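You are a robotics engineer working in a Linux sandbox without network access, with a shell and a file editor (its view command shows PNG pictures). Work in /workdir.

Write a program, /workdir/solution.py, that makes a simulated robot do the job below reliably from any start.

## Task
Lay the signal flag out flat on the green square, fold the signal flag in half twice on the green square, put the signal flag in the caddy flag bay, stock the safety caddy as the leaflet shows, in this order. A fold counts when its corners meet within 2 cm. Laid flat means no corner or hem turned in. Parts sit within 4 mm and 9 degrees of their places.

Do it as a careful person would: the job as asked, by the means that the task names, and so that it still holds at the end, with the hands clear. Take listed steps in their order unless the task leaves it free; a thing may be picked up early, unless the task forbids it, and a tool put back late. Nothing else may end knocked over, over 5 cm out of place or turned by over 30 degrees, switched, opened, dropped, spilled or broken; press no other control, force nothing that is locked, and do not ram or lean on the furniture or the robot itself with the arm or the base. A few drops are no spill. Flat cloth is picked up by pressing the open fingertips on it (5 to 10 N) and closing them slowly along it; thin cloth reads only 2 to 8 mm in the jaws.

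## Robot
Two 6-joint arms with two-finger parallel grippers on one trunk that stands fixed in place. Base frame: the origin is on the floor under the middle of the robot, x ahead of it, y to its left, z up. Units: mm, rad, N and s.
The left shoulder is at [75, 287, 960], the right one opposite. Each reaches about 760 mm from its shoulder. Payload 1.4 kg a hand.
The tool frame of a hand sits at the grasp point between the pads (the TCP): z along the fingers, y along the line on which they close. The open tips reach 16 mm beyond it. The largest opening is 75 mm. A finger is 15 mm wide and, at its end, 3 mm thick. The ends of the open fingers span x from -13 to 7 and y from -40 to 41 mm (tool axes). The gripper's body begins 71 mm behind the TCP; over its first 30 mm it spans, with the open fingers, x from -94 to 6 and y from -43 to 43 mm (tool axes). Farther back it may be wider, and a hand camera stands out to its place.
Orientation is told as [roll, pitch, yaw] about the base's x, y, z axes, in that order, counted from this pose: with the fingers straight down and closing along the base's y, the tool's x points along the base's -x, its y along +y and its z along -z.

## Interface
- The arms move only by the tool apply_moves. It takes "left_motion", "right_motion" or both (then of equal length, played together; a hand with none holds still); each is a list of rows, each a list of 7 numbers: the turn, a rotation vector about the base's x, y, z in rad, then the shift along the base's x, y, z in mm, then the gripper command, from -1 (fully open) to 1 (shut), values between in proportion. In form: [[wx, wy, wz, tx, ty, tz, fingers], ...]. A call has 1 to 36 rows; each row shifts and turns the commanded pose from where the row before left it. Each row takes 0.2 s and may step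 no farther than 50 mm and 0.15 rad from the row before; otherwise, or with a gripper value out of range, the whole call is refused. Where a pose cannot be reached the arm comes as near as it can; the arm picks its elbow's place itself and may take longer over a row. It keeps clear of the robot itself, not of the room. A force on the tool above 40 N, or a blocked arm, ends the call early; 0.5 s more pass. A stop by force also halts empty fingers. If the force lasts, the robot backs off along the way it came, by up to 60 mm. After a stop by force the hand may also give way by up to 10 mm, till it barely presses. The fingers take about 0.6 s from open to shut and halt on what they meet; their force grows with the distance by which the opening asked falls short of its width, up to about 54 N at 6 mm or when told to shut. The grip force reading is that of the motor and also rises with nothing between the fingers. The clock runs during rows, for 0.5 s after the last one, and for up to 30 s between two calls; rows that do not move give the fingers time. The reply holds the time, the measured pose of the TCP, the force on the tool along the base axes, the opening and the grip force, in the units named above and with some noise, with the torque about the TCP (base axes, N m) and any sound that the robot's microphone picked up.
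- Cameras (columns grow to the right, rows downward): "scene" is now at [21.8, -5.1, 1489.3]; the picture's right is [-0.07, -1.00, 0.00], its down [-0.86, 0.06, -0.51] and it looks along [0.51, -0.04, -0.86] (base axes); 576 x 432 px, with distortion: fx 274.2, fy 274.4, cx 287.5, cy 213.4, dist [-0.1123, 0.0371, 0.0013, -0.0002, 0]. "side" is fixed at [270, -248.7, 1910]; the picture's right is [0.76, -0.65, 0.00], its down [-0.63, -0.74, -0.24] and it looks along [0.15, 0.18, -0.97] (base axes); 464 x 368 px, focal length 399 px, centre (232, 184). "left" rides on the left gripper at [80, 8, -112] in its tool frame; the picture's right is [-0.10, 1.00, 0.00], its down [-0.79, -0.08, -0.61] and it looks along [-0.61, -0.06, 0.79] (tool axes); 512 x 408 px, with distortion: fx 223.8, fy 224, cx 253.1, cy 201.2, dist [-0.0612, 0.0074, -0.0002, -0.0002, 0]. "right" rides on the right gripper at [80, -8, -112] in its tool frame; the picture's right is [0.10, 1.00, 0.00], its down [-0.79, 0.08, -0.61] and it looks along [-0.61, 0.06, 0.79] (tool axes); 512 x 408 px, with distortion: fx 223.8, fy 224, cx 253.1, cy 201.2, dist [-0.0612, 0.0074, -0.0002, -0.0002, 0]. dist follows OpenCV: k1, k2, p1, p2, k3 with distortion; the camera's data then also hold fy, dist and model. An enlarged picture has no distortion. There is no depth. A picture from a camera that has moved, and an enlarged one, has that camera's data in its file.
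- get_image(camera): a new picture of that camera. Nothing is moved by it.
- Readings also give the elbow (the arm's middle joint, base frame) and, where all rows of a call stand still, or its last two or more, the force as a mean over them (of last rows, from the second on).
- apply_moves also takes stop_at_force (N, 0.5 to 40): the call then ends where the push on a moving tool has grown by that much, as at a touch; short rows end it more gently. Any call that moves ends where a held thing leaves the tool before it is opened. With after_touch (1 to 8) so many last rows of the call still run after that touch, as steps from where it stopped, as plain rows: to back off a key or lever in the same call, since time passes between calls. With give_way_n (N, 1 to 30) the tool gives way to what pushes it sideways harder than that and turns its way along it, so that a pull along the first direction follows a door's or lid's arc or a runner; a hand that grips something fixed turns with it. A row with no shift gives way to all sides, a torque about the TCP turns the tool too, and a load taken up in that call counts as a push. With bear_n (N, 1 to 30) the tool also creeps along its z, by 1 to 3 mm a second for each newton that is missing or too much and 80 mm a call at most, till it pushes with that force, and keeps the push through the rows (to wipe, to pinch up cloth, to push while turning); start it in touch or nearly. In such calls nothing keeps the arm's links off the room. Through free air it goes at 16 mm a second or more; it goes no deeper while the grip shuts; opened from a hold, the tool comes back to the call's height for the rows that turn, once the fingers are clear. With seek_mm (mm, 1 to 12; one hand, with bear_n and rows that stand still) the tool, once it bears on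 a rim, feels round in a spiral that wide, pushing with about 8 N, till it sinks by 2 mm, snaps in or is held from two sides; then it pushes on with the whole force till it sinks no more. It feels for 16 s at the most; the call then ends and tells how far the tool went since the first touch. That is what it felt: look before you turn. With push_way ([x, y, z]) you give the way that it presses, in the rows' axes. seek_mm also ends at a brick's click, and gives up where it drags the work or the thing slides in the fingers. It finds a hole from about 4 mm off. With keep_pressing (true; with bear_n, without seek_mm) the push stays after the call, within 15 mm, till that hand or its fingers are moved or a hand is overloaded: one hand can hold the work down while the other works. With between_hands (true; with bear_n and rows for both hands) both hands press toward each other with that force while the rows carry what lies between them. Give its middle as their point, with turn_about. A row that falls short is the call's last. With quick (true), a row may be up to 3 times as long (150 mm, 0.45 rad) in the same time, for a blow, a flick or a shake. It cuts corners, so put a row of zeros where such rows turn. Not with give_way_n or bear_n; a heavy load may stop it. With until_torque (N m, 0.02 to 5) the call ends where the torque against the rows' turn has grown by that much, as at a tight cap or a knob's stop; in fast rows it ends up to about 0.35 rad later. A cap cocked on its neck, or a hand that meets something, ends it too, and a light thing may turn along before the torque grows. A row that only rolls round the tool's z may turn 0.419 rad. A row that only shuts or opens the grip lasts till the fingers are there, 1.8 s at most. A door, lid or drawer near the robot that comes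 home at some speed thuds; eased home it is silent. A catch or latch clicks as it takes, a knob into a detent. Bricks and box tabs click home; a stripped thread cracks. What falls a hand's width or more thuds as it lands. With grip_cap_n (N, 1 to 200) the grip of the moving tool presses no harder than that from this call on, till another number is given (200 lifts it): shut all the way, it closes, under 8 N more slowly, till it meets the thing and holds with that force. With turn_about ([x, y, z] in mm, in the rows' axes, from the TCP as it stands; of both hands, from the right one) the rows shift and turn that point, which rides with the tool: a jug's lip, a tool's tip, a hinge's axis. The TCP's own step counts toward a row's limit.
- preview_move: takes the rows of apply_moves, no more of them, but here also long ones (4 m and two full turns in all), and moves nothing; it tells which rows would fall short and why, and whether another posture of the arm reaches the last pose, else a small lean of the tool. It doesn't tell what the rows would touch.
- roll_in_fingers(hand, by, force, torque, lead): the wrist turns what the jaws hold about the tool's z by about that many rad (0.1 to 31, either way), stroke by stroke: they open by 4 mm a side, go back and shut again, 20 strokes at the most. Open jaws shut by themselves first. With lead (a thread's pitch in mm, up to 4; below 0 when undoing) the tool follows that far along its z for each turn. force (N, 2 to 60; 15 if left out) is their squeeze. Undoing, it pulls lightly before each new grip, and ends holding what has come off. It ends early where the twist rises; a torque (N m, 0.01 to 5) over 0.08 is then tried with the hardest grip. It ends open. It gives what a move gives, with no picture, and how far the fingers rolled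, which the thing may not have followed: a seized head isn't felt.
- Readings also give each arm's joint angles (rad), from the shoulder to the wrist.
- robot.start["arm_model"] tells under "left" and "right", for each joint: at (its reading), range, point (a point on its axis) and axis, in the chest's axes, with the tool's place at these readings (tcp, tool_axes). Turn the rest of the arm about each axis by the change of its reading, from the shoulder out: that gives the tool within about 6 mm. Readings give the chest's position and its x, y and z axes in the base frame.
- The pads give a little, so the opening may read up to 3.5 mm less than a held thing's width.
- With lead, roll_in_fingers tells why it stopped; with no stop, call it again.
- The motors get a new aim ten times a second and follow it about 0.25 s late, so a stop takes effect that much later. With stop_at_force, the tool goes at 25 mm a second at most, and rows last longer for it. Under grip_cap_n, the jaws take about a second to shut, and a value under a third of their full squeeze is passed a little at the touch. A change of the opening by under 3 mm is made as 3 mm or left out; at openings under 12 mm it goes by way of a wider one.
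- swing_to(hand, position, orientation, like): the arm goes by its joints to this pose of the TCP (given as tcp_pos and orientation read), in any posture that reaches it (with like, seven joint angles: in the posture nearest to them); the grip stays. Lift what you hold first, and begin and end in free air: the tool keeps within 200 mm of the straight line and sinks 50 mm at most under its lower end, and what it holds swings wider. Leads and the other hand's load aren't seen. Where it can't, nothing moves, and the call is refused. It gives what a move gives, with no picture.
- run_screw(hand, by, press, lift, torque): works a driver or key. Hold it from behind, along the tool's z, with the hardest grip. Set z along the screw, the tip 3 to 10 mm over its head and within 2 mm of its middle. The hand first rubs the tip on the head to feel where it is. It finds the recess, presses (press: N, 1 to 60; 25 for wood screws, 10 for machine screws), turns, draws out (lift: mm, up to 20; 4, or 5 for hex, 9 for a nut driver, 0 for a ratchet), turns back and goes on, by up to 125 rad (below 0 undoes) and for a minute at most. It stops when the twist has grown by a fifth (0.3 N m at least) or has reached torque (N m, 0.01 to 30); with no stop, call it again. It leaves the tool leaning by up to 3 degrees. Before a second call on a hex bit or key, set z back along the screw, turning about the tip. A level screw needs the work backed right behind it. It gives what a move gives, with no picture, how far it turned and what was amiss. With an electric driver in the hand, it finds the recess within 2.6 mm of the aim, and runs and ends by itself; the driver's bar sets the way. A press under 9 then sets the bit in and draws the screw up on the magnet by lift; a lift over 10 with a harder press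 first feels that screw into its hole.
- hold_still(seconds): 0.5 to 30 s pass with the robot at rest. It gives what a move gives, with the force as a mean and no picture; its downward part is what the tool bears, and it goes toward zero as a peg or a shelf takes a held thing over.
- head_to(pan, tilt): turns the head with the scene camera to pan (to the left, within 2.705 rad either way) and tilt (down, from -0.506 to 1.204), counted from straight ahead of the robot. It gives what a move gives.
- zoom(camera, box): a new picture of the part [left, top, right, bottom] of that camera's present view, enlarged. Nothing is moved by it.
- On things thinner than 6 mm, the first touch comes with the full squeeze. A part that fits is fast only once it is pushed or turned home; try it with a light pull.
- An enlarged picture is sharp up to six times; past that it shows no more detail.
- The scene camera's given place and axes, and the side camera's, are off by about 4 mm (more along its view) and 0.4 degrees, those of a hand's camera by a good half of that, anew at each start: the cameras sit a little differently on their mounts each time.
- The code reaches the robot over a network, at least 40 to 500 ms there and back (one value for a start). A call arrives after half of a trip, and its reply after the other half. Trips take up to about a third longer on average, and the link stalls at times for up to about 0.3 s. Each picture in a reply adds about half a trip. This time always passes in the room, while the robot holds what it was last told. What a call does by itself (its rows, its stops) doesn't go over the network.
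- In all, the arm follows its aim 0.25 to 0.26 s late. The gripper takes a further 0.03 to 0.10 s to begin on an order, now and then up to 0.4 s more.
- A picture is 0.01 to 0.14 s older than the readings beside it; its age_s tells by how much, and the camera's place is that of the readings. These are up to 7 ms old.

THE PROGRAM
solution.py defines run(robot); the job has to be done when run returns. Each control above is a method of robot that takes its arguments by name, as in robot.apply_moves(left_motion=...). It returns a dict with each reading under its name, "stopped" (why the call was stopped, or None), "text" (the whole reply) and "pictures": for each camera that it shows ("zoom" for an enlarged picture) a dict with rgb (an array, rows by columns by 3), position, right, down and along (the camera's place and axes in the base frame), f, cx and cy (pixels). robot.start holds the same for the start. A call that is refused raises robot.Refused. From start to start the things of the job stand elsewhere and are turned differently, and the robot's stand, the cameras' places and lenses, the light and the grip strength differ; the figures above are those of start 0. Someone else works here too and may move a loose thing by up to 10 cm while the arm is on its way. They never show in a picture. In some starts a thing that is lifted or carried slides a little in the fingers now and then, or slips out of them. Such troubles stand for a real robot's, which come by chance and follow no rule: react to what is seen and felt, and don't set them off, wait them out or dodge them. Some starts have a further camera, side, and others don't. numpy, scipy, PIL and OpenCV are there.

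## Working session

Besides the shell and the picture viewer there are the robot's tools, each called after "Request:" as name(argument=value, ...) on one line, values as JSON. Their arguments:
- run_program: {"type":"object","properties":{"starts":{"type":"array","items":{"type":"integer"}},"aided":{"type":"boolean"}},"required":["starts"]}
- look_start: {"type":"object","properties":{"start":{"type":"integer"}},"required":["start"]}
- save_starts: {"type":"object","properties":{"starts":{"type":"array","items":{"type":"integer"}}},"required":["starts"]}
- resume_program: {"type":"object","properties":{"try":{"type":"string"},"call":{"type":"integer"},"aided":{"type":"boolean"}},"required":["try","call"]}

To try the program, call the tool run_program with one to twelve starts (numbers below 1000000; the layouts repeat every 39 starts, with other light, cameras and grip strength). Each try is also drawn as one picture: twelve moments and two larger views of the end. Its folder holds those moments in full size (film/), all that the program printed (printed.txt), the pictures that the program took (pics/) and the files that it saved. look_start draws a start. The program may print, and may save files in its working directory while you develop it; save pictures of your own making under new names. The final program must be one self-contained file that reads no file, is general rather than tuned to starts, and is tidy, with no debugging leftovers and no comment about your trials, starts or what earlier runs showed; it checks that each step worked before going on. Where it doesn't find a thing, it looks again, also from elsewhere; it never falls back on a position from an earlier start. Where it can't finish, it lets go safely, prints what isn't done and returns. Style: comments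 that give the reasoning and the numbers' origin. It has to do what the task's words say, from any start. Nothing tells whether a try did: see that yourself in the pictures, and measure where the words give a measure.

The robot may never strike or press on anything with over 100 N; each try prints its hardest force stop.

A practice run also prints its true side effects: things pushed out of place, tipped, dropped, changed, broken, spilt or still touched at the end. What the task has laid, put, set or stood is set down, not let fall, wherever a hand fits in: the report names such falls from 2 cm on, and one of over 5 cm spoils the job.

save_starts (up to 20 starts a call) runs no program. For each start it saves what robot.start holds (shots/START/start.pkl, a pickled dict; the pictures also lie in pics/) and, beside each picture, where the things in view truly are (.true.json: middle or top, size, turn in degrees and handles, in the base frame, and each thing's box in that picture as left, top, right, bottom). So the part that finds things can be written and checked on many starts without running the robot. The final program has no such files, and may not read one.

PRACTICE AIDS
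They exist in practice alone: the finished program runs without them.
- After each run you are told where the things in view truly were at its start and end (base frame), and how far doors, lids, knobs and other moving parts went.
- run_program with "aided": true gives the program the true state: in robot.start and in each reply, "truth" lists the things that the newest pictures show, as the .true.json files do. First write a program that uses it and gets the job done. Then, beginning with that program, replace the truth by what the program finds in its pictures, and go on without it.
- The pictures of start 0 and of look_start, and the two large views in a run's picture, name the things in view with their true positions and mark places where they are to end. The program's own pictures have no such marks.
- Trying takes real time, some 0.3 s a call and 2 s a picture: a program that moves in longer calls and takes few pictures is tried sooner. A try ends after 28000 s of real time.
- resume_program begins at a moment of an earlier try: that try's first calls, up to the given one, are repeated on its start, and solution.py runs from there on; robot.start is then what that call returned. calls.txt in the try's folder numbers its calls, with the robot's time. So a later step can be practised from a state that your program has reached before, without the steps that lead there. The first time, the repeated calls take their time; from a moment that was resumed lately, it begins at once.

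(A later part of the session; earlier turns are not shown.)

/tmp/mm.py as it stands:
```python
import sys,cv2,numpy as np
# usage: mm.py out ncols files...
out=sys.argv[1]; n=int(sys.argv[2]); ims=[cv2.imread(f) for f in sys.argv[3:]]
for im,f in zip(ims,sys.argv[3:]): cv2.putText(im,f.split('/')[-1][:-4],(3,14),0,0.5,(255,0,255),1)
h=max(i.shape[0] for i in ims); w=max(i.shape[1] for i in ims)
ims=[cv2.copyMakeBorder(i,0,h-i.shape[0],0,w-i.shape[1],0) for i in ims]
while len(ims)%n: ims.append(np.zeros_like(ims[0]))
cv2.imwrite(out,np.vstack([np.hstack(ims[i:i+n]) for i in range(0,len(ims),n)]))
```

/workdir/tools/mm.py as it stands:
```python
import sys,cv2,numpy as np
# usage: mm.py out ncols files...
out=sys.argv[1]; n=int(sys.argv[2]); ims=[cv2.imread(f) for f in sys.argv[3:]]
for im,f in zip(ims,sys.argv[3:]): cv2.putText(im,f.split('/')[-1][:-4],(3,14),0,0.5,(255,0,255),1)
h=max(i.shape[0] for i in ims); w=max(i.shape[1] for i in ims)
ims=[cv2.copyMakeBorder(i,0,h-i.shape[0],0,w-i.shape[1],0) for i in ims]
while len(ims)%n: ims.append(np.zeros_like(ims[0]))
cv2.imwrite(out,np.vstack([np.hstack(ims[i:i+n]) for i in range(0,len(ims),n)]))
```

View /workdir/v/m.png

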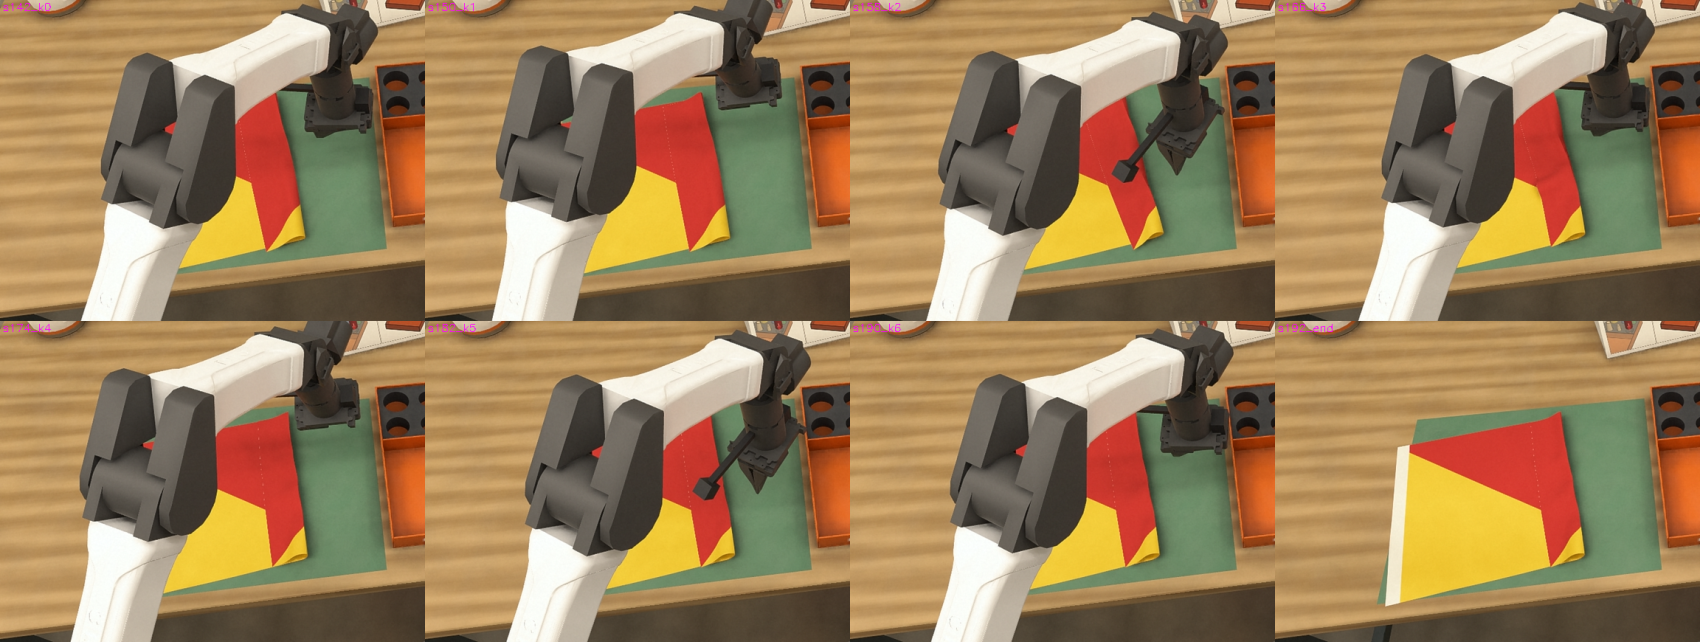

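```bash
cd /workdir; cat dev/devhead.py; cat dev/cloth.py; cat tools/b.sh tools/last.sh; ls runs | tail -5
```

```text
import pickle, time, os
np.set_printoptions(precision=2,suppress=True,linewidth=190)
T0=time.time()
_log=open('log.txt','w')
class Counted:
    def __init__(s,robot,n=0): s.r=robot; s.n=n; s.start=robot.start; s.Refused=robot.Refused; s.last=None; s.truth={}; s.trace=open('trace.txt','w'); global ROBOT; ROBOT=s
    def __getattr__(s,k):
        f=getattr(s.r,k)
        def call(**a):
            s.n+=1; r=f(**a); s.last=r
            for t in r.get('truth',[]) or []: s.truth[t['name']]=t
            if 'clock' in r:
                for h in ('left','right'):
                    if h+'_motion' in a or a.get('hand')==h: print(s.n,r['clock'],h,len(a.get(h+'_motion',[])),{x:y for x,y in a.items() if 'motion' not in x},r[h+'_tcp_pos'],r[h+'_orientation'],r[h+'_wrist_force'],r[h+'_ft_torque'],r[h+'_finger_gap'],r[h+'_grip_force'],r['stopped'],[l for l in r['text'].split('\n') if 'sound' in l or 'hear' in l or 'short' in l],file=s.trace,flush=True)
            return r
        return call
ROBOT=None
def LOG(*a): print('%4.0f #%d'%(time.time()-T0,ROBOT.n if ROBOT else 0),*[round(float(x),2) if isinstance(x,(float,np.floating)) else x for x in a],file=_log,flush=True)
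def _flat(o):
    if isinstance(o,(list,tuple)): return type(o)(_flat(x) for x in o)
    if isinstance(o,dict): return {k:_flat(v) for k,v in o.items()}
    if isinstance(o,Counted): return {'__robot__':1}
    if type(o).__name__ in globals() and hasattr(o,'__dict__'): return {'__cls__':type(o).__name__,'d':_flat(vars(o))}
    return o
def _unflat(o):
    if isinstance(o,(list,tuple)): return type(o)(_unflat(x) for x in o)
    if isinstance(o,dict):
        if '__robot__' in o: return ROBOT
        if '__cls__' in o:
            x=object.__new__(globals()[o['__cls__']]); vars(x).update(_unflat(o['d'])); return x
        return {k:_unflat(v) for k,v in o.items()}
    return o
def mark(b,tag=''):
    pickle.dump(_flat(b),open('state_%d.pkl'%ROBOT.n,'wb')); LOG('MARK',tag)
def restore(robot,run,n):
    Counted(robot,n); return _unflat(pickle.load(open('/workdir/runs/%s/state_%d.pkl'%(run,n),'rb')))
def snap(b,pts,tag):
    v=b.close_up(pts); cv2.imwrite('s%03d_%s.png'%(ROBOT.n,tag),v.rgb[:,:,::-1]); t=ROBOT.truth.get('signal flag')
    if t: LOG('snap',tag,t['own_corners'],t['top_z'],t['lies_open'])
    return v
def snap_sq(b,tag): return snap(b,np.vstack([at_height(placed(b.square,box_corners(SQUARE,40)),h) for h in (0,120)]),tag)
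def snap_at(b,p,tag,r=70): return snap(b,np.array(p)+r*np.array([[1,1,0],[-1,-1,0],[1,-1,0],[-1,1,0]]),tag)
def snap_hand(b,arm,tag):
    v=b.enlarge(arm.side,arm.lens.at(*arm.camera_pose(*arm.pose)),arm.pose[0]+np.array([[-45,-75,-10],[-45,75,-10],[30,0,20]])@(arm.pose[1]@FINGERS_DOWN).T); cv2.imwrite('s%03d_%s.png'%(ROBOT.n,tag),v.rgb[:,:,::-1])
def snap_side(b,p,tag,r=120):
    v=b.enlarge('side',View(ROBOT.r.get_image(camera='side')['pictures']['side']),np.array(p)+r*np.array([[1,1,0],[-1,-1,0],[1,-1,0],[-1,1,0]])); ROBOT.n+=1; cv2.imwrite('s%03d_%s.png'%(ROBOT.n,tag),v.rgb[:,:,::-1])
def world(b,p):
    "true base-frame point -> the program's frame"
    t=ROBOT.truth['green square']['top']
    return placed(b.square,np.array(p,float)[...,:2]-t[:2])
def start_up(robot):
    b=Bench(Counted(robot)); L,R=b.left,b.right
    b.park(L); b.park(R); b.survey()
    G=lambda x,y:placed(b.square,(x,y))
    b.calibrate(L,[(G(-60,-100),230,0),(G(30,-220),200,0),(G(-150,-200),150,.6),(G(-150,130),160,-.7),(G(60,-150),130,-.3),(G(-40,-330),150,0),(G(-100,0),220,0)])
    b.park(L); C=lambda x,y:placed(b.caddy,(x,y))
    b.calibrate(R,[(C(-60,-60),260,0),(C(40,-100),220,.6),(C(-100,0),160,-.6),(C(60,30),170,0),(C(-60,200),170,0),(C(-140,120),150,.5),(C(20,0),130,0)])
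    b.park(R)
    return b
def level_axes(arm,xy,closing,slack=.12,prefer=0):
    best=None
    for tilt in sorted(np.radians(np.arange(-45,46,5)),key=lambda t:abs(t-prefer)):
        for yaw in sorted((wrap(closing-math.pi/2),wrap(closing+math.pi/2)),key=lambda y:abs(wrap(y-arm.azimuth(xy)))):
            R=tool_axes(yaw,tilt)
            if arm.slack(tcp_for(at_height(xy,0),R),R)>slack and arm.slack(tcp_for(at_height(xy,60),R),R)>.03: return R
def tcp_for(tip,R): return tip-R@TIP_IN_TOOL
def tip_of(arm):
    p,R=arm.pose; return p+R@TIP_IN_TOOL
def over(arm,xy,R,opening,h=130):
    p,R0=arm.aimed; goal=tcp_for(at_height(xy,h),R)
    return arm.follow(arm.sweep((p,R0),(np.r_[goal[:2],max(goal[2],min(p[2],TABLE+200))],R))+[(goal,R)],step=48,opening=opening)
def pinch(b,arm,xy,R,opening=60,force=6,h=0,rows=8,pics=True,slide=(0,0),up=25):
    over(arm,xy,R,opening)
    p=tcp_for(at_height(xy,h+12),R); arm.go(p,R,step=25,rest=3); arm.settle(p,R,tolerance=2)
    arm.shift([0,0,-14-h],step=5)
    arm.play([arm.aim]*4,bear_n=force,push_way=[0,0,-1]); LOG('down',tip_of(arm),arm.force,arm.torque)
    if pics: snap_tips(b,arm,'down')
    ks=list(np.linspace(0,1,rows+1)[1:])+[1,1]; p0,R0=arm.aim
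    arm.play([(p0+k*np.r_[slide,0],R0) for k in ks],[opening*(1-k) for k in ks],bear_n=force,push_way=[0,0,-1]); LOG('shut',tip_of(arm),arm.force,arm.gap)
    if pics: snap_tips(b,arm,'shut')
    s=arm.shift([0,0,up],step=6,rest=2); arm.resume_from_reading(); LOG('up',tip_of(arm),arm.force,arm.gap,s)
    if pics: snap_tips(b,arm,'up')
    return arm.gap>.5
def both(b,lp,rp,RL,RR,step=25,**k):
    s=follow({b.left:[(tcp_for(p,RL),RL) for p in lp],b.right:[(tcp_for(p,RR),RR) for p in rp]},step=step,**k)
    LOG('both',b.left.tip,b.right.tip,b.left.gap,b.right.gap,b.left.force,b.right.force,s)
def corners(b): return world(b,ROBOT.truth['signal flag']['own_corners'])
def snap_tips(b,arm,tag):
    v=b.enlarge(arm.side,arm.lens.at(*arm.camera_pose(*arm.pose)),arm.pose[0]+np.array([[-25,-48,-15],[-25,48,-15],[25,0,25]])@(arm.pose[1]@FINGERS_DOWN).T); cv2.imwrite('s%03d_%s.png'%(ROBOT.n,tag),v.rgb[:,:,::-1])
def press(b,arm,xy,R,opening=0,force=6,h=0,**k):
    over(arm,xy,R,opening)
    p=tcp_for(at_height(xy,h+12),R); arm.go(p,R,step=25,rest=3); arm.settle(p,R,tolerance=2.5)
    arm.shift([0,0,-14-h],step=5)
    arm.play([arm.aim]*4,bear_n=force,push_way=[0,0,-1],**k); LOG('down',tip_of(arm),arm.force,arm.torque)
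def wipe(b,arm,by,force=3,step=8):
    s=arm.shift(np.r_[by,0],step=step,bear_n=force,push_way=[0,0,-1]); LOG('wiped',tip_of(arm),arm.force,s)
def up(arm,h=60):
    arm.shift([0,0,h],step=15); arm.resume_from_reading()
def unpinch(b,arm,opening=60,force=5,rows=8,slide=(0,0),pics=True):
    arm.play([arm.aim]*5,bear_n=force,push_way=[0,0,-1]); LOG('down',tip_of(arm),arm.force,arm.torque)
    ks=list(np.linspace(0,1,rows+1)[1:])+[1]; p0,R0=arm.aim
    arm.play([(p0+k*np.r_[slide,0],R0) for k in ks],[opening*k for k in ks],bear_n=force,push_way=[0,0,-1]); LOG('opened',tip_of(arm),arm.force,arm.gap)
    if pics: snap_tips(b,arm,'opened')
    up(arm)
def snap_big(b,tag): return snap(b,np.vstack([at_height(placed(b.square,box_corners(SQUARE,20)),h) for h in (0,250)]),tag)
def glide(b,arm,way,force=3,step=20):
    "way: list of (xy,R); the command keeps its offset from the reading at the start"
    p0,R0=arm.aimed; t0=arm.tip; z=(p0+R0@TIP_IN_TOOL)[2]
    s=follow({arm:[(tcp_for(np.r_[xy,z],R),R) for xy,R in way]},step=step,bear_n=force,push_way=[0,0,-1]); LOG('glide',arm.tip,arm.force,s)
def peek(b,arm,p,head,tag,tilt=40,back=45,h=25,r=45):
    R=tool_axes(head,math.radians(tilt)); xy=np.array(p[:2])-back*toward(head)
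    over(arm,xy,R,75,h=120); s=arm.go(tcp_for(at_height(xy,h),R),R,step=25,rest=3); LOG('peek',tag,arm.tip,s)
    n=np.r_[toward(head+math.pi/2),0]; c=at_height(p,12)
    v,_=b.hand_view(arm,[c+r*n+[0,0,25],c-r*n-[0,0,25]]); cv2.imwrite('s%03d_%s.png'%(ROBOT.n,tag),v.rgb[:,:,::-1]); pickle.dump((v.p,v.R,v.f,v.centre),open('s%03d_%s.pkl'%(ROBOT.n,tag),'wb'))
    arm.go(tcp_for(at_height(xy,120),R),R)
def spread(b,arm,anchor,d,o0=20,o1=75,force=5,pics=True,R=None):
    "one finger stays on the anchor, the other moves along d"
    xy=anchor+d*(o0/2+1.5); R=level_axes(arm,xy,heading(d)) if R is None else R
    press(b,arm,xy,R,o0,force)
    if pics: snap_tips(b,arm,'down')
    os_=list(np.linspace(o0,o1,9)[1:])+[o1]; p0,R0=arm.aim
    arm.play([(p0+np.r_[d*(o-o0)/2,0],R0) for o in os_],os_,bear_n=force,push_way=[0,0,-1]); LOG('spread',tip_of(arm),arm.force,arm.gap)
    if pics: snap_tips(b,arm,'spread')
    up(arm)
def truepose(b,arm,tag=''):
    view,read=b.hand_view(arm); view.hide(GRIPPER_IN_VIEW*view.f+view.centre); cv2.imwrite('s%03d_%s.png'%(ROBOT.n,tag),view.rgb[:,:,::-1])
    outline=square_outline(b.square)+caddy_outline(b.caddy,view.p); tcp,R=arm.hand_pose(view)
    posed=lambda x:view.at(tcp+turn(x[:3])@(view.p-tcp)+x[3:],turn(x[:3])@view.R)
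    fit=Fit(lambda x:[(posed(x),outline)],np.zeros(6),np.r_[[.08]*3,[20.]*3],reaches=(30,20,14,10,7,5,3,2))
    LOG('true',tag,tcp+R@TIP_IN_TOOL,np.degrees(fit.x[:3]),fit.x[3:],fit.doubt[3:],fit.agreeing,'q',np.array(ROBOT.last[arm.side+'_joint angles']) if arm.side+'_joint angles' in ROBOT.last else '')
def scoop(b,arm,edge,head,tilt=40,opening=34,spin=90,depth=9,pics=True):
    R=tool_axes(head,math.radians(tilt),math.radians(spin)); d=toward(head)
    low=TIP_IN_TOOL+[0,np.sign(spin)*(opening/2+2),0]
    at=lambda xy,h: at_height(xy,h)-R@low
    xy=edge-d*14
    over(arm,xy+d*12,R,opening,h=110)
    arm.go(at(xy,12),R,step=25,rest=3); arm.settle(at(xy,12),R,tolerance=2); arm.shift([0,0,-12],step=5)
    arm.play([arm.aim]*4,bear_n=2,push_way=[0,0,-1]); p,Rr=arm.pose; LOG('down',p+Rr@low,arm.force)
    if pics: snap_tips(b,arm,'down')
    go=(edge+d*(depth-2))-(p+Rr@low)[:2]
    s=arm.shift(np.r_[go,0],step=6,rest=1,bear_n=2,push_way=[0,0,-1]); p,Rr=arm.pose; LOG('in',p+Rr@low,arm.force,s)
    if pics: snap_tips(b,arm,'in')
    arm.resume_from_reading(); arm.fingers(0,rows=6,rest=2); LOG('shut',arm.tip,arm.gap)
    if pics: snap_tips(b,arm,'shut')
    s=arm.shift([0,0,20],step=6,rest=2); LOG('up',arm.tip,arm.gap,s)
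    if pics: snap_tips(b,arm,'up')
    return arm.gap>.3
def way_axes(arm,pts,closing,prefer=0,slack=.13):
    for tilt in sorted(np.radians(np.arange(-45,46,5)),key=lambda t:abs(t-prefer)):
        for yaw in sorted((wrap(closing-math.pi/2),wrap(closing+math.pi/2)),key=lambda y:abs(wrap(y-arm.azimuth(pts[0])))):
            R=tool_axes(yaw,tilt)
            if all(arm.slack(tcp_for(at_height(p,5),R),R)>slack for p in pts): return R
def hover_stroke(b,arm,a,e,h,opening=70,R=None,pics=0,step=8):
    d=unit(e-a); R=way_axes(arm,[a,e],heading(d)+math.pi/2) if R is None else R
    over(arm,a,R,opening,h=60)
    p=tcp_for(at_height(a,h),R); arm.go(p,R,step=20,rest=2); arm.settle(p,R,tolerance=2); LOG('from',arm.tip)
    n=max(1,pics)
    for k in range(1,n+1):
        p0,R0=arm.aimed; arm.go(p0+np.r_[(e-a)/n,TABLE+h-arm.tip[2]],R,step=step); LOG('at',arm.tip)
        if pics: snap_hand(b,arm,'st')
    arm.go(arm.aimed[0]+[0,0,70],R)
def flag_axes(b):
    A,B,C,D=corners(b); u=unit(D-A); return A,B,C,D,u,np.array([u[1],-u[0]])
def Gp(b): return lambda x,y,h:at_height(placed(b.square,(x,y)),h)
def snap_hang(b,tag): 
    G=Gp(b); return snap(b,[G(-150,230,0),G(200,-230,380),G(200,230,380),G(-150,-230,0)],tag)
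def drag(b,arm,a,e,h0,h1,opening=75,force=5,tilt=0,step=12):
    "press at a with closing heading h0, slide to e with heading h1"
    R0=way_axes(arm,[a,e],h0,prefer=tilt); R1=turn([0,0,h1-h0])@R0
    press(b,arm,a,R0,opening,force)
    glide(b,arm,[(e,R1)],force=force,step=step); up(arm)
def spread2(b,arm,anchor,d,o0=16,o1=75,force=4,pics=True):
    xy=anchor+d*(o0/2+1.5); R=way_axes(arm,[xy,xy+d*30],heading(d),slack=.17)
    if R is None: LOG('no reach'); return False
    spread(b,arm,anchor,d,o0,o1,force,pics,R); return True
def aside(b,arm):
    p,R=arm.aimed; g=np.array([330.,560.,TABLE+170]) if arm.side=='left' else np.array([250.,-350.,TABLE+220])
    arm.follow([(np.r_[p[:2],max(p[2],TABLE+130)],R)]+arm.sweep((np.r_[p[:2],max(p[2],TABLE+130)],R),(g,tool_axes(arm.azimuth(g),.3)),parts=3),step=48)
def stretch(b,pl,pr,dl,dr,force=5,opening=0,step=8):
    L,R=b.left,b.right; pts={L:np.array(pl,float),R:np.array(pr,float)}; by={L:np.array(dl,float),R:np.array(dr,float)}; ax={}
    for a in (L,R):
        far=max((pts[a],pts[a]+by[a]),key=lambda p:length(p-ARM_BASE[a.side][:2])); ax[a]=tool_axes(a.azimuth(pts[a]))
        for t in np.radians(np.arange(0,46,5)):
            ax[a]=tool_axes(a.azimuth(far),t)
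            if a.slack(tcp_for(at_height(far,0),ax[a]),ax[a])>.15: break
    def to(h,**k): return follow({a:[(tcp_for(at_height(pts[a],h),ax[a]),ax[a])] for a in (L,R)},**k)
    follow({a:[(np.r_[a.aimed[0][:2],max(a.aimed[0][2],TABLE+70)],a.aimed[1])] for a in (L,R)},step=40)
    to(70,step=48,openings={L:opening,R:opening}); to(12,step=25,rest=2); to(-3,step=6)
    play({a:([a.aim]*4,[opening]*4) for a in (L,R)},bear_n=force,push_way=[0,0,-1]); LOG('down',L.tip,R.tip,L.force,R.force)
    n=math.ceil(max(length(dl),length(dr))/step)
    s=play({a:([(a.aim[0]+np.r_[by[a],0]*k/n,a.aim[1]) for k in range(1,n+1)],[opening]*n) for a in (L,R)},bear_n=force,push_way=[0,0,-1]); LOG('pulled',L.tip,R.tip,L.force,R.force,s)
    play({a:([(a.aim[0]+[0,0,h],a.aim[1]) for h in (15,30,50,70)],[opening]*4) for a in (L,R)})
    for a in (L,R): a.resume_from_reading()
def nudge(b,arm,anchor,d,o0=20,o1=45,force=4,roll=2.5,pics=True,rows=6):
    "anchor finger stays (and is lower by roll degrees); the other moves along d"
    xy=anchor+d*(o0/2+1.5); R=way_axes(arm,[xy,xy+d*(o1-o0)/2],heading(d),slack=.16)
    if R is None: LOG('no reach'); return None
    R=turn(math.radians(roll)*np.array([d[1],-d[0],0]))@R
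    press(b,arm,xy,R,o0,force)
    p,Rr=arm.pose; y=Rr[:,1]*np.sign(Rr[:2,1]@d); LOG('roll',math.degrees(math.asin(y[2])),'tilt',math.degrees(math.acos(-Rr[2,2])))
    if pics: snap_tips(b,arm,'down')
    os_=list(np.linspace(o0,o1,rows+1)[1:])+[o1]; p0,R0=arm.aim
    arm.play([(p0+np.r_[d,math.radians(roll)]*(o-o0)/2,R0) for o in os_],os_,bear_n=force,push_way=[0,0,-1]); LOG('spread',tip_of(arm),arm.force,arm.gap)
    if pics: snap_tips(b,arm,'spread')
    return R
def flap_axes(b):
    A,B,C,D=corners(b); e1=unit(B-C); return C,e1,np.array([-e1[1],e1[0]])
def stroke(b,arm,a,e,h,opening=70,step=8,pics=False):
    "level stroke; the height is steered while moving so that friction acts the same way throughout"
    d=unit(e-a); R=way_axes(arm,[a,e],heading(d)+math.pi/2)
    if R is None: LOG('no reach'); return
    a0=a-25*d
    over(arm,a0,R,opening,h=60)
    arm.go(tcp_for(at_height(a0,h+6),R),R,step=20); 
    pts=[a]+[a+(e-a)*k for k in (.25,.6,1)]; dz=0; zs=[]
    for q in pts:
        arm.go(tcp_for(at_height(q,h+dz),R),R,step=step); dz+=TABLE+h-arm.tip[2]; zs.append(arm.tip[2]-TABLE)
        if pics: snap_hand(b,arm,'st')
    LOG('stroke',a,e,np.array(zs))
    arm.go(arm.aimed[0]+[0,0,70],R)
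def TT(arm):
    t=ROBOT.truth['signal flag']; LOG(arm.tip,arm.gap,str(t['own_corners']).replace('.0',''),t['top_z'],t['lies_open'])
def tiplift(b,arm,o0=75,o1=38,force=5,pics=True):
    n=math.ceil((o0-o1)/4); os_=list(np.linspace(o0,o1,n+1)[1:])+[o1]
    arm.play([arm.aim]*len(os_),os_,bear_n=force,push_way=[0,0,-1])
    if pics: snap_tips(b,arm,'arch'); TT(arm)
    z0=arm.read[0][2]
    arm.shift([0,0,14],step=4,rest=1); arm.resume_from_reading()
    p0,R0=arm.aim; rise=z0+31-p0[2]+3
    ks=np.arange(1,9)/8
    arm.play([(p0+[0,0,rise*k],R0) for k in [*ks,1]],[*np.interp(ks,[0,.3,1],[o1,o1,19]),19])
    if pics: snap_tips(b,arm,'wedged'); TT(arm)
    arm.play([arm.aim],[0]); LOG('shut',arm.gap)
    return arm.gap>.3
def press_exact(b,arm,xy,R,opening,force=5):
    "from low over the cloth; steers the sideways error out on the way down"
    p=tcp_for(at_height(xy,22),R); arm.go(p,R,step=20,opening=opening,rest=2)
    for h in (14,8):
        off=np.r_[xy,TABLE+h]-arm.tip; arm.shift(off,step=5,rest=2)
    off=np.r_[xy,TABLE-2]-arm.tip; arm.shift(off,step=5)
    arm.play([arm.aim]*4,bear_n=force,push_way=[0,0,-1]); LOG('down',xy,arm.tip,arm.force)
def reach_axes(arm,pts,spins=(0,-90,90,-45,45),slack=.15):
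    far=max(pts,key=lambda p:length(p-ARM_BASE[arm.side][:2]))
    for t in np.radians(np.arange(0,46,3)):
        for s in (spins if t<.4 else [s for s in spins if abs(s)>60]):
            R=tool_axes(arm.azimuth(far),t,math.radians(s))
            if all(arm.slack(tcp_for(at_height(p,0),R),R)>slack for p in pts): return R
    return tool_axes(arm.azimuth(far),math.radians(45),-math.pi/2)
def pull2(b,pl,pr,dl,dr,force=3,step=3):
    L,R=b.left,b.right; pts={L:np.array(pl,float),R:np.array(pr,float)}; by={L:np.array(dl,float),R:np.array(dr,float)}
    ax={a:reach_axes(a,[pts[a],pts[a]+by[a]]) for a in (L,R)}
    def to(h,**k): return follow({a:[(tcp_for(at_height(pts[a],h),ax[a]),ax[a])] for a in (L,R)},**k)
    follow({a:[(np.r_[a.aimed[0][:2],max(a.aimed[0][2],TABLE+110)],a.aimed[1])] for a in (L,R)},step=40)
    to(90,step=48,openings={L:0,R:0}); to(16,step=25,rest=2)
    off={a:np.r_[pts[a],TABLE-2]-a.tip for a in (L,R)}
    play({a:([(a.aim[0]+off[a]*k/4,a.aim[1]) for k in range(1,5)],[0]*4) for a in (L,R)})
    play({a:([a.aim]*4,[0]*4) for a in (L,R)},bear_n=force,push_way=[0,0,-1]); t0={a:a.tip for a in (L,R)}
    n=math.ceil(max(length(dl),length(dr))/step)
    s=play({a:([(a.aim[0]+np.r_[by[a],0]*k/n,a.aim[1]) for k in range(1,n+1)],[0]*n) for a in (L,R)},bear_n=force,push_way=[0,0,-1]); LOG('pulled',t0[L][:2]-pl,t0[R][:2]-pr,L.tip-t0[L],R.tip-t0[R],s)
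    play({a:([(a.aim[0]+[0,0,h],a.aim[1]) for h in (5,10,20,40,70)],[0]*5) for a in (L,R)})
    for a in (L,R): a.resume_from_reading()
def sides(b):
    P=corners(b); LOG('AB BC CD DA AC BD',[round(length(P[i]-P[j])) for i,j in ((0,1),(1,2),(2,3),(3,0),(0,2),(1,3))]); return P
def stroke1(b,arm,a,e,h,step=6,opening=0,R=None):
    d=unit(e-a); R=reach_axes(arm,[a,e],spins=(0,-70,70),slack=.17) if R is None else R
    a0=a-20*d; p,R0=arm.aimed
    arm.follow([(np.r_[p[:2],max(p[2],TABLE+70)],R0),(tcp_for(at_height(a0,60),R),R)],step=45,opening=opening)
    arm.go(tcp_for(at_height(a0,h+6),R),R,step=20)
    dz=0; zs=[]
    for k in (0,.3,.65,1):
        arm.go(tcp_for(at_height(a+(e-a)*k,h+dz),R),R,step=step); dz+=TABLE+h-arm.tip[2]; zs.append(arm.tip[2]-TABLE)
    LOG('stroke',a,e,np.array(zs))
    arm.go(arm.aimed[0]+[0,0,60],R)
def move_flag(b,arm,a,by,ang=0,spin=0):
    R0=way_axes(arm,[a,a+by],spin,slack=.15); press(b,arm,a,R0,75,5)
    glide(b,arm,[(a+by,turn([0,0,ang])@R0)],force=5,step=2.5); arm.shift([0,0,40],step=8); arm.resume_from_reading()
def foldpts(b):
    return world(b,ROBOT.truth['signal flag']['corners'])
#!/bin/bash
# build a development solution: modules + the given experiment
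cd /workdir; cat src/[0-8]*.py dev/devhead.py "$@" > solution.py; python3 -m py_compile solution.py
#!/bin/bash
cd /workdir; d=$(ls -d runs/* | tail -1); echo $d; grep -v ' sight ' $d/log.txt | cut -c1-220; python3 -c "import cv2,numpy; cv2.imwrite('v/m.png',numpy.zeros((8,8,3),numpy.uint8))"; python3 tools/mm.py v/m.png ${1:-4} $d/s[0-9]*.png; python3 -c "
import cv2
im=cv2.imread('v/m.png'); k=min(1,1700/im.shape[1]); cv2.imwrite('v/m.png',cv2.resize(im,None,fx=k,fy=k,interpolation=cv2.INTER_AREA))"
053_start0
054_start0
055_start0
056_start0
057_start0
```

```bash
cd /workdir; cat src/20_arm.py; cat dev/e48.py
```

```text
# ---------------------------------------------------------------------------
# The arms
# ---------------------------------------------------------------------------
# Links and joint ranges as robot.start["arm_model"] gives them. The angles used here are
# azimuth, shoulder, elbow, wrist pitch, wrist roll and spin, all 0 with the upper arm
# upright, the forearm level and the fingers straight down.
ARM_BASE = {"left": np.array([60.0, 300.0, 960.0]), "right": np.array([60.0, -300.0, 960.0])}
LINKS = np.array([[20.0, 0, 0], [0, 0, 264.0], [245.0, 0, 60.0], [0, 0, -74.0], [-44.0, 0, -166.3]])
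JOINT_LOW = np.array([-2.5, -1.536, -1.33, -3.107, -1.536, -2.059])   # -1.33: elbow straight
JOINT_HIGH = np.array([2.5, 2.059, 1.483, -0.035, 1.536, 2.059])
FINGERS_DOWN = np.diag([-1.0, 1.0, -1.0])
FULL_GAP = 75.0
TIP_IN_TOOL = np.array([-3.0, 0.0, 16.0])     # midway between the fingertips


def tool_axes(yaw, tilt=0.0, spin=0.0):
    """Fingers down, leaned forward by tilt along the heading yaw, and spun about their axis."""
    return turn([0, 0, yaw]) @ turn([0, -tilt, 0]) @ turn([0, 0, spin]) @ FINGERS_DOWN


def chain(side, q):
    """Places of shoulder, elbow, the two wrist joints and the TCP, and the tool's axes."""
    turns = [[0, 0, q[0]], [0, q[1], 0], [0, q[2], 0], [0, q[3], 0]]
    p, R, points = ARM_BASE[side], np.eye(3), []
    for step, link in zip([*map(turn, turns), turn([q[4], 0, 0]) @ turn([0, 0, q[5]])], LINKS):
        R = R @ step
        p = p + R @ link
        points.append(p)
    return np.array(points), R @ FINGERS_DOWN


def joint_angles(side, p, R):
    """Elbow-up angles for a TCP pose; the elbow is left straight where it is out of reach."""
    wrist = p - R @ FINGERS_DOWN @ LINKS[4] - ARM_BASE[side]
    azimuth = heading(wrist)
    m = turn([0, 0, -azimuth]) @ R @ FINGERS_DOWN
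    pitch, roll = math.atan2(m[0, 2], m[2, 2]), -math.asin(np.clip(m[1, 2], -1, 1))
    spin = math.atan2(m[1, 0], m[1, 1])
    out = math.hypot(*wrist[:2]) - LINKS[0, 0] - LINKS[3, 2] * math.sin(pitch)
    rise = wrist[2] - LINKS[3, 2] * math.cos(pitch)
    upper, fore, span = LINKS[1, 2], length(LINKS[2]), math.hypot(out, rise)
    at_shoulder = math.acos(np.clip((upper ** 2 + span ** 2 - fore ** 2) / (2 * upper * span), -1, 1))
    at_elbow = math.acos(np.clip((upper ** 2 + fore ** 2 - span ** 2) / (2 * upper * fore), -1, 1))
    shoulder = math.atan2(out, rise) - at_shoulder
    elbow = math.pi / 2 + math.atan2(LINKS[2, 2], LINKS[2, 0]) - at_elbow
    return np.array([azimuth, shoulder, elbow, pitch - shoulder - elbow, roll, spin])


class Calibration:
    """How the true pose of a hand differs from its reading, learnt from its camera.

    The 21 numbers: zero errors of the six joints, sag of the three that bear weight, and a
    turn and shift each at the tool and at the arm's base."""

    SPREAD = np.r_[[0.015] * 3, [0.06] * 3, [0.002, 0.003, 0.012],
                   [0.015] * 3, [5.0] * 3, [0.006] * 3, [18.0] * 3]
    # Play in the joints: how well a pose repeats (rad, mm).
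    PLAY = np.r_[[0.003] * 3, [0.8] * 3]

    def __init__(self, side):
        self.side, self.x, self.sightings = side, np.zeros(21), []

    def posture(self, p, R):
        """What the model needs of a reading: joint angles, levers of the weight, pose."""
        q = joint_angles(self.side, p, R)
        points, axes = chain(self.side, q)
        out = (points - points[0])[:, :2] @ toward(q[0]) / 100
        hand = 0.7 * out[3] + 0.3 * out[4]      # about where the hand's weight acts
        levers = np.array([1.1 * out[1] + 0.6 * out[2] + 1.5 * hand,
                           0.6 * (out[2] - out[1]) + 1.5 * (hand - out[1]), 1.5 * (hand - out[2])])
        return q, levers, p - points[4], turn(turn_of(R @ axes.T))

    def predict(self, x, posture):
        q, levers, rest_p, rest_R = posture
        points, R = chain(self.side, q + x[:6] + np.r_[0, x[6:9] * levers, 0, 0])
        p, R = points[4] + rest_p + R @ x[12:15], rest_R @ R @ turn(x[9:12])
        base, lean = ARM_BASE[self.side], turn(x[15:18])
        return base + lean @ (p - base) + x[18:], lean @ R

    def true(self, p, R):
        return self.predict(self.x, self.posture(p, R))

    def reading(self, p, R):
        """The reading at which the hand truly has this pose."""
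        read_p, read_R = p, turn(turn_of(R))
        for _ in range(4):
            got_p, got_R = self.true(read_p, read_R)
            read_p, read_R = read_p + p - got_p, turn(turn_of(R @ got_R.T)) @ read_R
        return read_p, read_R

    def learn(self, read, true, information):
        """Add a sighting: the reading, the true pose, and how firmly the picture fixed that
        pose (information matrix of a turn about the TCP and a shift)."""
        softened = information - information @ np.linalg.solve(
            information + np.diag(self.PLAY ** -2), information)
        values, vectors = np.linalg.eigh(softened)
        weights = (vectors * np.sqrt(np.maximum(values, 0))).T
        self.sightings = self.sightings[-59:] + [(self.posture(*read), true, weights)]

        def misses(scaled):
            rows = [scaled]
            for posture, (true_p, true_R), weights in self.sightings:
                p, R = self.predict(scaled * self.SPREAD, posture)
                rows.append(weights @ np.r_[cv2.Rodrigues(R @ true_R.T)[0].ravel(), p - true_p])
            return np.concatenate(rows)

        self.x = self.SPREAD * least_squares(misses, self.x / self.SPREAD, loss="soft_l1",
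                                             f_scale=2.5, max_nfev=6).x


class Arm:
    """One arm. Poses passed in and out are true poses; readings stay inside."""

    def __init__(self, robot, side):
        self.robot, self.side = robot, side
        self.calibration = Calibration(side)
        self.note(robot.start)
        self.aim = self.read            # the commanded pose, which rows go on from
        self.opening = self.gap
        self.lens = View(robot.start["pictures"][side])
        self.mount = self.read[1].T @ (self.lens.p - self.read[0]), self.read[1].T @ self.lens.R

    def note(self, reply):
        def value(name):
            return np.array(reply[f"{self.side}_{name}"], float)

        axes = Rotation.from_euler("xyz", value("orientation")).as_matrix() @ FINGERS_DOWN
        self.read = value("tcp_pos"), axes
        self.gap, self.force = float(value("finger_gap")), value("wrist_force")
        self.torque = value("ft_torque")
        if f"{self.side}_mean force" in reply:
            self.force = value("mean force")

    @property
    def pose(self):
        return self.calibration.true(*self.read)

    @property
    def aimed(self):
        return self.calibration.true(*self.aim)

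    def azimuth(self, p):
        return heading(p[:2] - ARM_BASE[self.side][:2])

    def slack(self, p, R):
        """How far (rad) the joints stay from their limits at a pose; not over 0 if out of reach."""
        q = joint_angles(self.side, *self.calibration.reading(p, R))
        room = np.minimum(q - JOINT_LOW, JOINT_HIGH - q)
        # A straightening elbow loses reach and stiffness long before its limit.
        return float(min(room.min(), 0.3 * (q[2] - JOINT_LOW[2])))

    def leaned(self, p, R, pivot=TIP_IN_TOOL, slack=0.1):
        """The pose itself if it is well in reach. Else the tool leans forward about a point
        of its own, just far enough: that brings the wrist nearer and unbends it."""
        azimuth = self.azimuth(p)
        axis = np.array([math.sin(azimuth), -math.cos(azimuth), 0])
        best = (-np.inf, p, R)
        for angle in np.radians(np.arange(0, 80, 1.5)):
            axes = turn(axis * angle) @ R
            spot = p + (R - axes) @ pivot
            room = self.slack(spot, axes)
            if room > best[0]:
                best = (room, spot, axes)
            if room > slack:
                break
        return best[1:]

    def rows(self, poses, openings):
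        """Rows that take the commanded pose through these readings."""
        rows = []
        for (p, R), opening in zip(poses, openings):
            fingers = float(np.clip(1 - 2 * opening / FULL_GAP, -1, 1))
            rows.append([*map(float, turn_of(R @ self.aim[1].T)), *map(float, p - self.aim[0]), fingers])
            self.aim, self.opening = (p, R), opening
        return rows

    def play(self, poses, openings=None, **options):
        return play({self: (poses, openings or [self.opening] * len(poses))}, **options)

    def follow(self, way, opening=None, **options):
        return follow({self: way}, openings=None if opening is None else {self: opening}, **options)

    def sweep(self, start, goal, parts=6):
        """Poses from start to goal on an arc round the arm's base. The wrist joints go
        straight from one angle to the other, so none runs into its limit on the way."""
        ends = []
        for p, R in (start, goal):
            q = joint_angles(self.side, p, R)
            offset = p - ARM_BASE[self.side]
            ends.append(np.r_[heading(offset), length(offset[:2]), p[2], q[0], q[1:4].sum(), q[4:]])
        way = []
        for share in np.arange(1, parts + 1) / parts:
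            bearing, out, z, azimuth, pitch, roll, spin = ends[0] + share * (ends[1] - ends[0])
            R = turn([0, 0, azimuth]) @ turn([0, pitch, 0]) @ turn([roll, 0, 0]) @ turn([0, 0, spin])
            way.append((np.r_[ARM_BASE[self.side][:2] + out * toward(bearing), z], R @ FINGERS_DOWN))
        return way

    def go(self, p, R, **options):
        return self.follow([(np.asarray(p, float), R)], **options)

    def shift(self, by, step=10.0, rest=0, **options):
        """Shift the command in a straight line."""
        count = max(1, math.ceil(length(by) / step))
        poses = [(self.aim[0] + np.asarray(by, float) * k / count, self.aim[1]) for k in range(1, count + 1)]
        return self.play(poses + poses[-1:] * rest, **options)

    def fingers(self, opening, rows=4, rest=2, **options):
        openings = list(np.linspace(self.opening, opening, rows + 1)[1:]) + [opening] * rest
        return self.play([self.aim] * len(openings), openings, **options)

    def rest(self, seconds=0.5):
        self.note(self.robot.hold_still(seconds=seconds))

    @property
    def tip(self):
        p, R = self.pose
        return p + R @ TIP_IN_TOOL

    def resume_from_reading(self):
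        """In free air, after a call that moved the command by itself."""
        self.aim = self.read[0], self.aim[1]

    def settle(self, p, R, tolerance=1.5, tries=3):
        """Friction leaves the hand up to 4 mm from its command: steer that out."""
        goal_p, goal_R = self.calibration.reading(np.asarray(p, float), R)
        for _ in range(tries):
            off, twist = goal_p - self.read[0], turn_of(goal_R @ self.read[1].T)
            if length(off) < tolerance and length(twist) < 0.02:
                break
            off, twist = off * min(1, 15 / (length(off) + 1e-9)), np.clip(twist, -0.05, 0.05)
            self.play([(self.aim[0] + 0.8 * off, turn(0.6 * twist) @ self.aim[1])] * 3)

    def camera_pose(self, p, R):
        return p + R @ self.mount[0], R @ self.mount[1]

    def hand_pose(self, view):
        R = view.R @ self.mount[1].T
        return view.p - R @ self.mount[0], R


def play(plans, **options):
    """Run arms through readings and openings, row by row. Gives why they stopped early, or None."""
    robot = next(iter(plans)).robot
    for first in range(0, len(next(iter(plans.values()))[0]), 36):
        part = slice(first, first + 36)
        motions = {f"{arm.side}_motion": arm.rows(poses[part], openings[part])
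                   for arm, (poses, openings) in plans.items()}
        reply = robot.apply_moves(**motions, **options)
        why = reply["stopped"] or ("out of reach" if "out of reach" in reply["text"] else None)
        for arm, (poses, _) in plans.items():
            arm.note(reply)
            if why:
                # The command now lies about as far along the rows as the tool got.
                _, R = min(poses[part], key=lambda pose: length(pose[0] - arm.read[0]))
                arm.aim = arm.read[0], R if length(turn_of(R @ arm.read[1].T)) < 0.04 else arm.read[1]
        if why:
            LOG("STOPPED", why)
            return why
    return None


def between(a, b, share):
    """The pose at a share of the straight way from pose a to pose b."""
    return a[0] + (b[0] - a[0]) * share, turn(turn_of(b[1] @ a[1].T) * share) @ a[1]


def follow(ways, step=40.0, openings=None, rest=0, **options):
    """Take arms together through equally many true poses, at most step mm a row, leaning a
    tool where it would be out of reach; then stand still for some rows."""
    def divide(a, b, step):
        # A row may turn 0.15 rad; slow moves turn more slowly too.
        count = max(max(length(b[arm][0] - a[arm][0]) / step,
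                        length(turn_of(b[arm][1] @ a[arm][1].T)) / min(0.14, step / 120)) for arm in a)
        count = max(1, math.ceil(count))
        return [{arm: between(a[arm], b[arm], k / count) for arm in a} for k in range(1, count + 1)]

    at, last, rows = {arm: arm.aimed for arm in ways}, {arm: arm.aim for arm in ways}, []
    for poses in zip(*ways.values()):
        goal = dict(zip(ways, poses))
        for row in divide(at, goal, step):
            readings = {arm: arm.calibration.reading(*arm.leaned(*row[arm], slack=0.07)) for arm in ways}
            rows += divide(last, readings, min(49.0, 1.5 * step))
            last = readings
        at = goal
    rows += rows[-1:] * rest
    return play({arm: ([row[arm] for row in rows], [(openings or {}).get(arm, arm.opening)] * len(rows))
                 for arm in ways}, **options)


def run(robot):
    b=restore(robot,'056_start0',133); L,R=b.left,b.right; G=Gp(b); snap_sq(b,'start')
    for k in range(7):
        A,B,C,D,u,v=flag_axes(b); s=(150,220,80,150,220,80,150)[k]
        wB,wC=(381+(B-A)@v)/2-10,(381+(C-A)@v)/2-10; w=wB+(wC-wB)*s/305
        f=A+s*u+w*v; stroke1(b,L,f-55*v,f+70*v,2); snap_sq(b,'k%d'%k); mark(b)
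    aside(b,L); snap_sq(b,'end'); mark(b)
```

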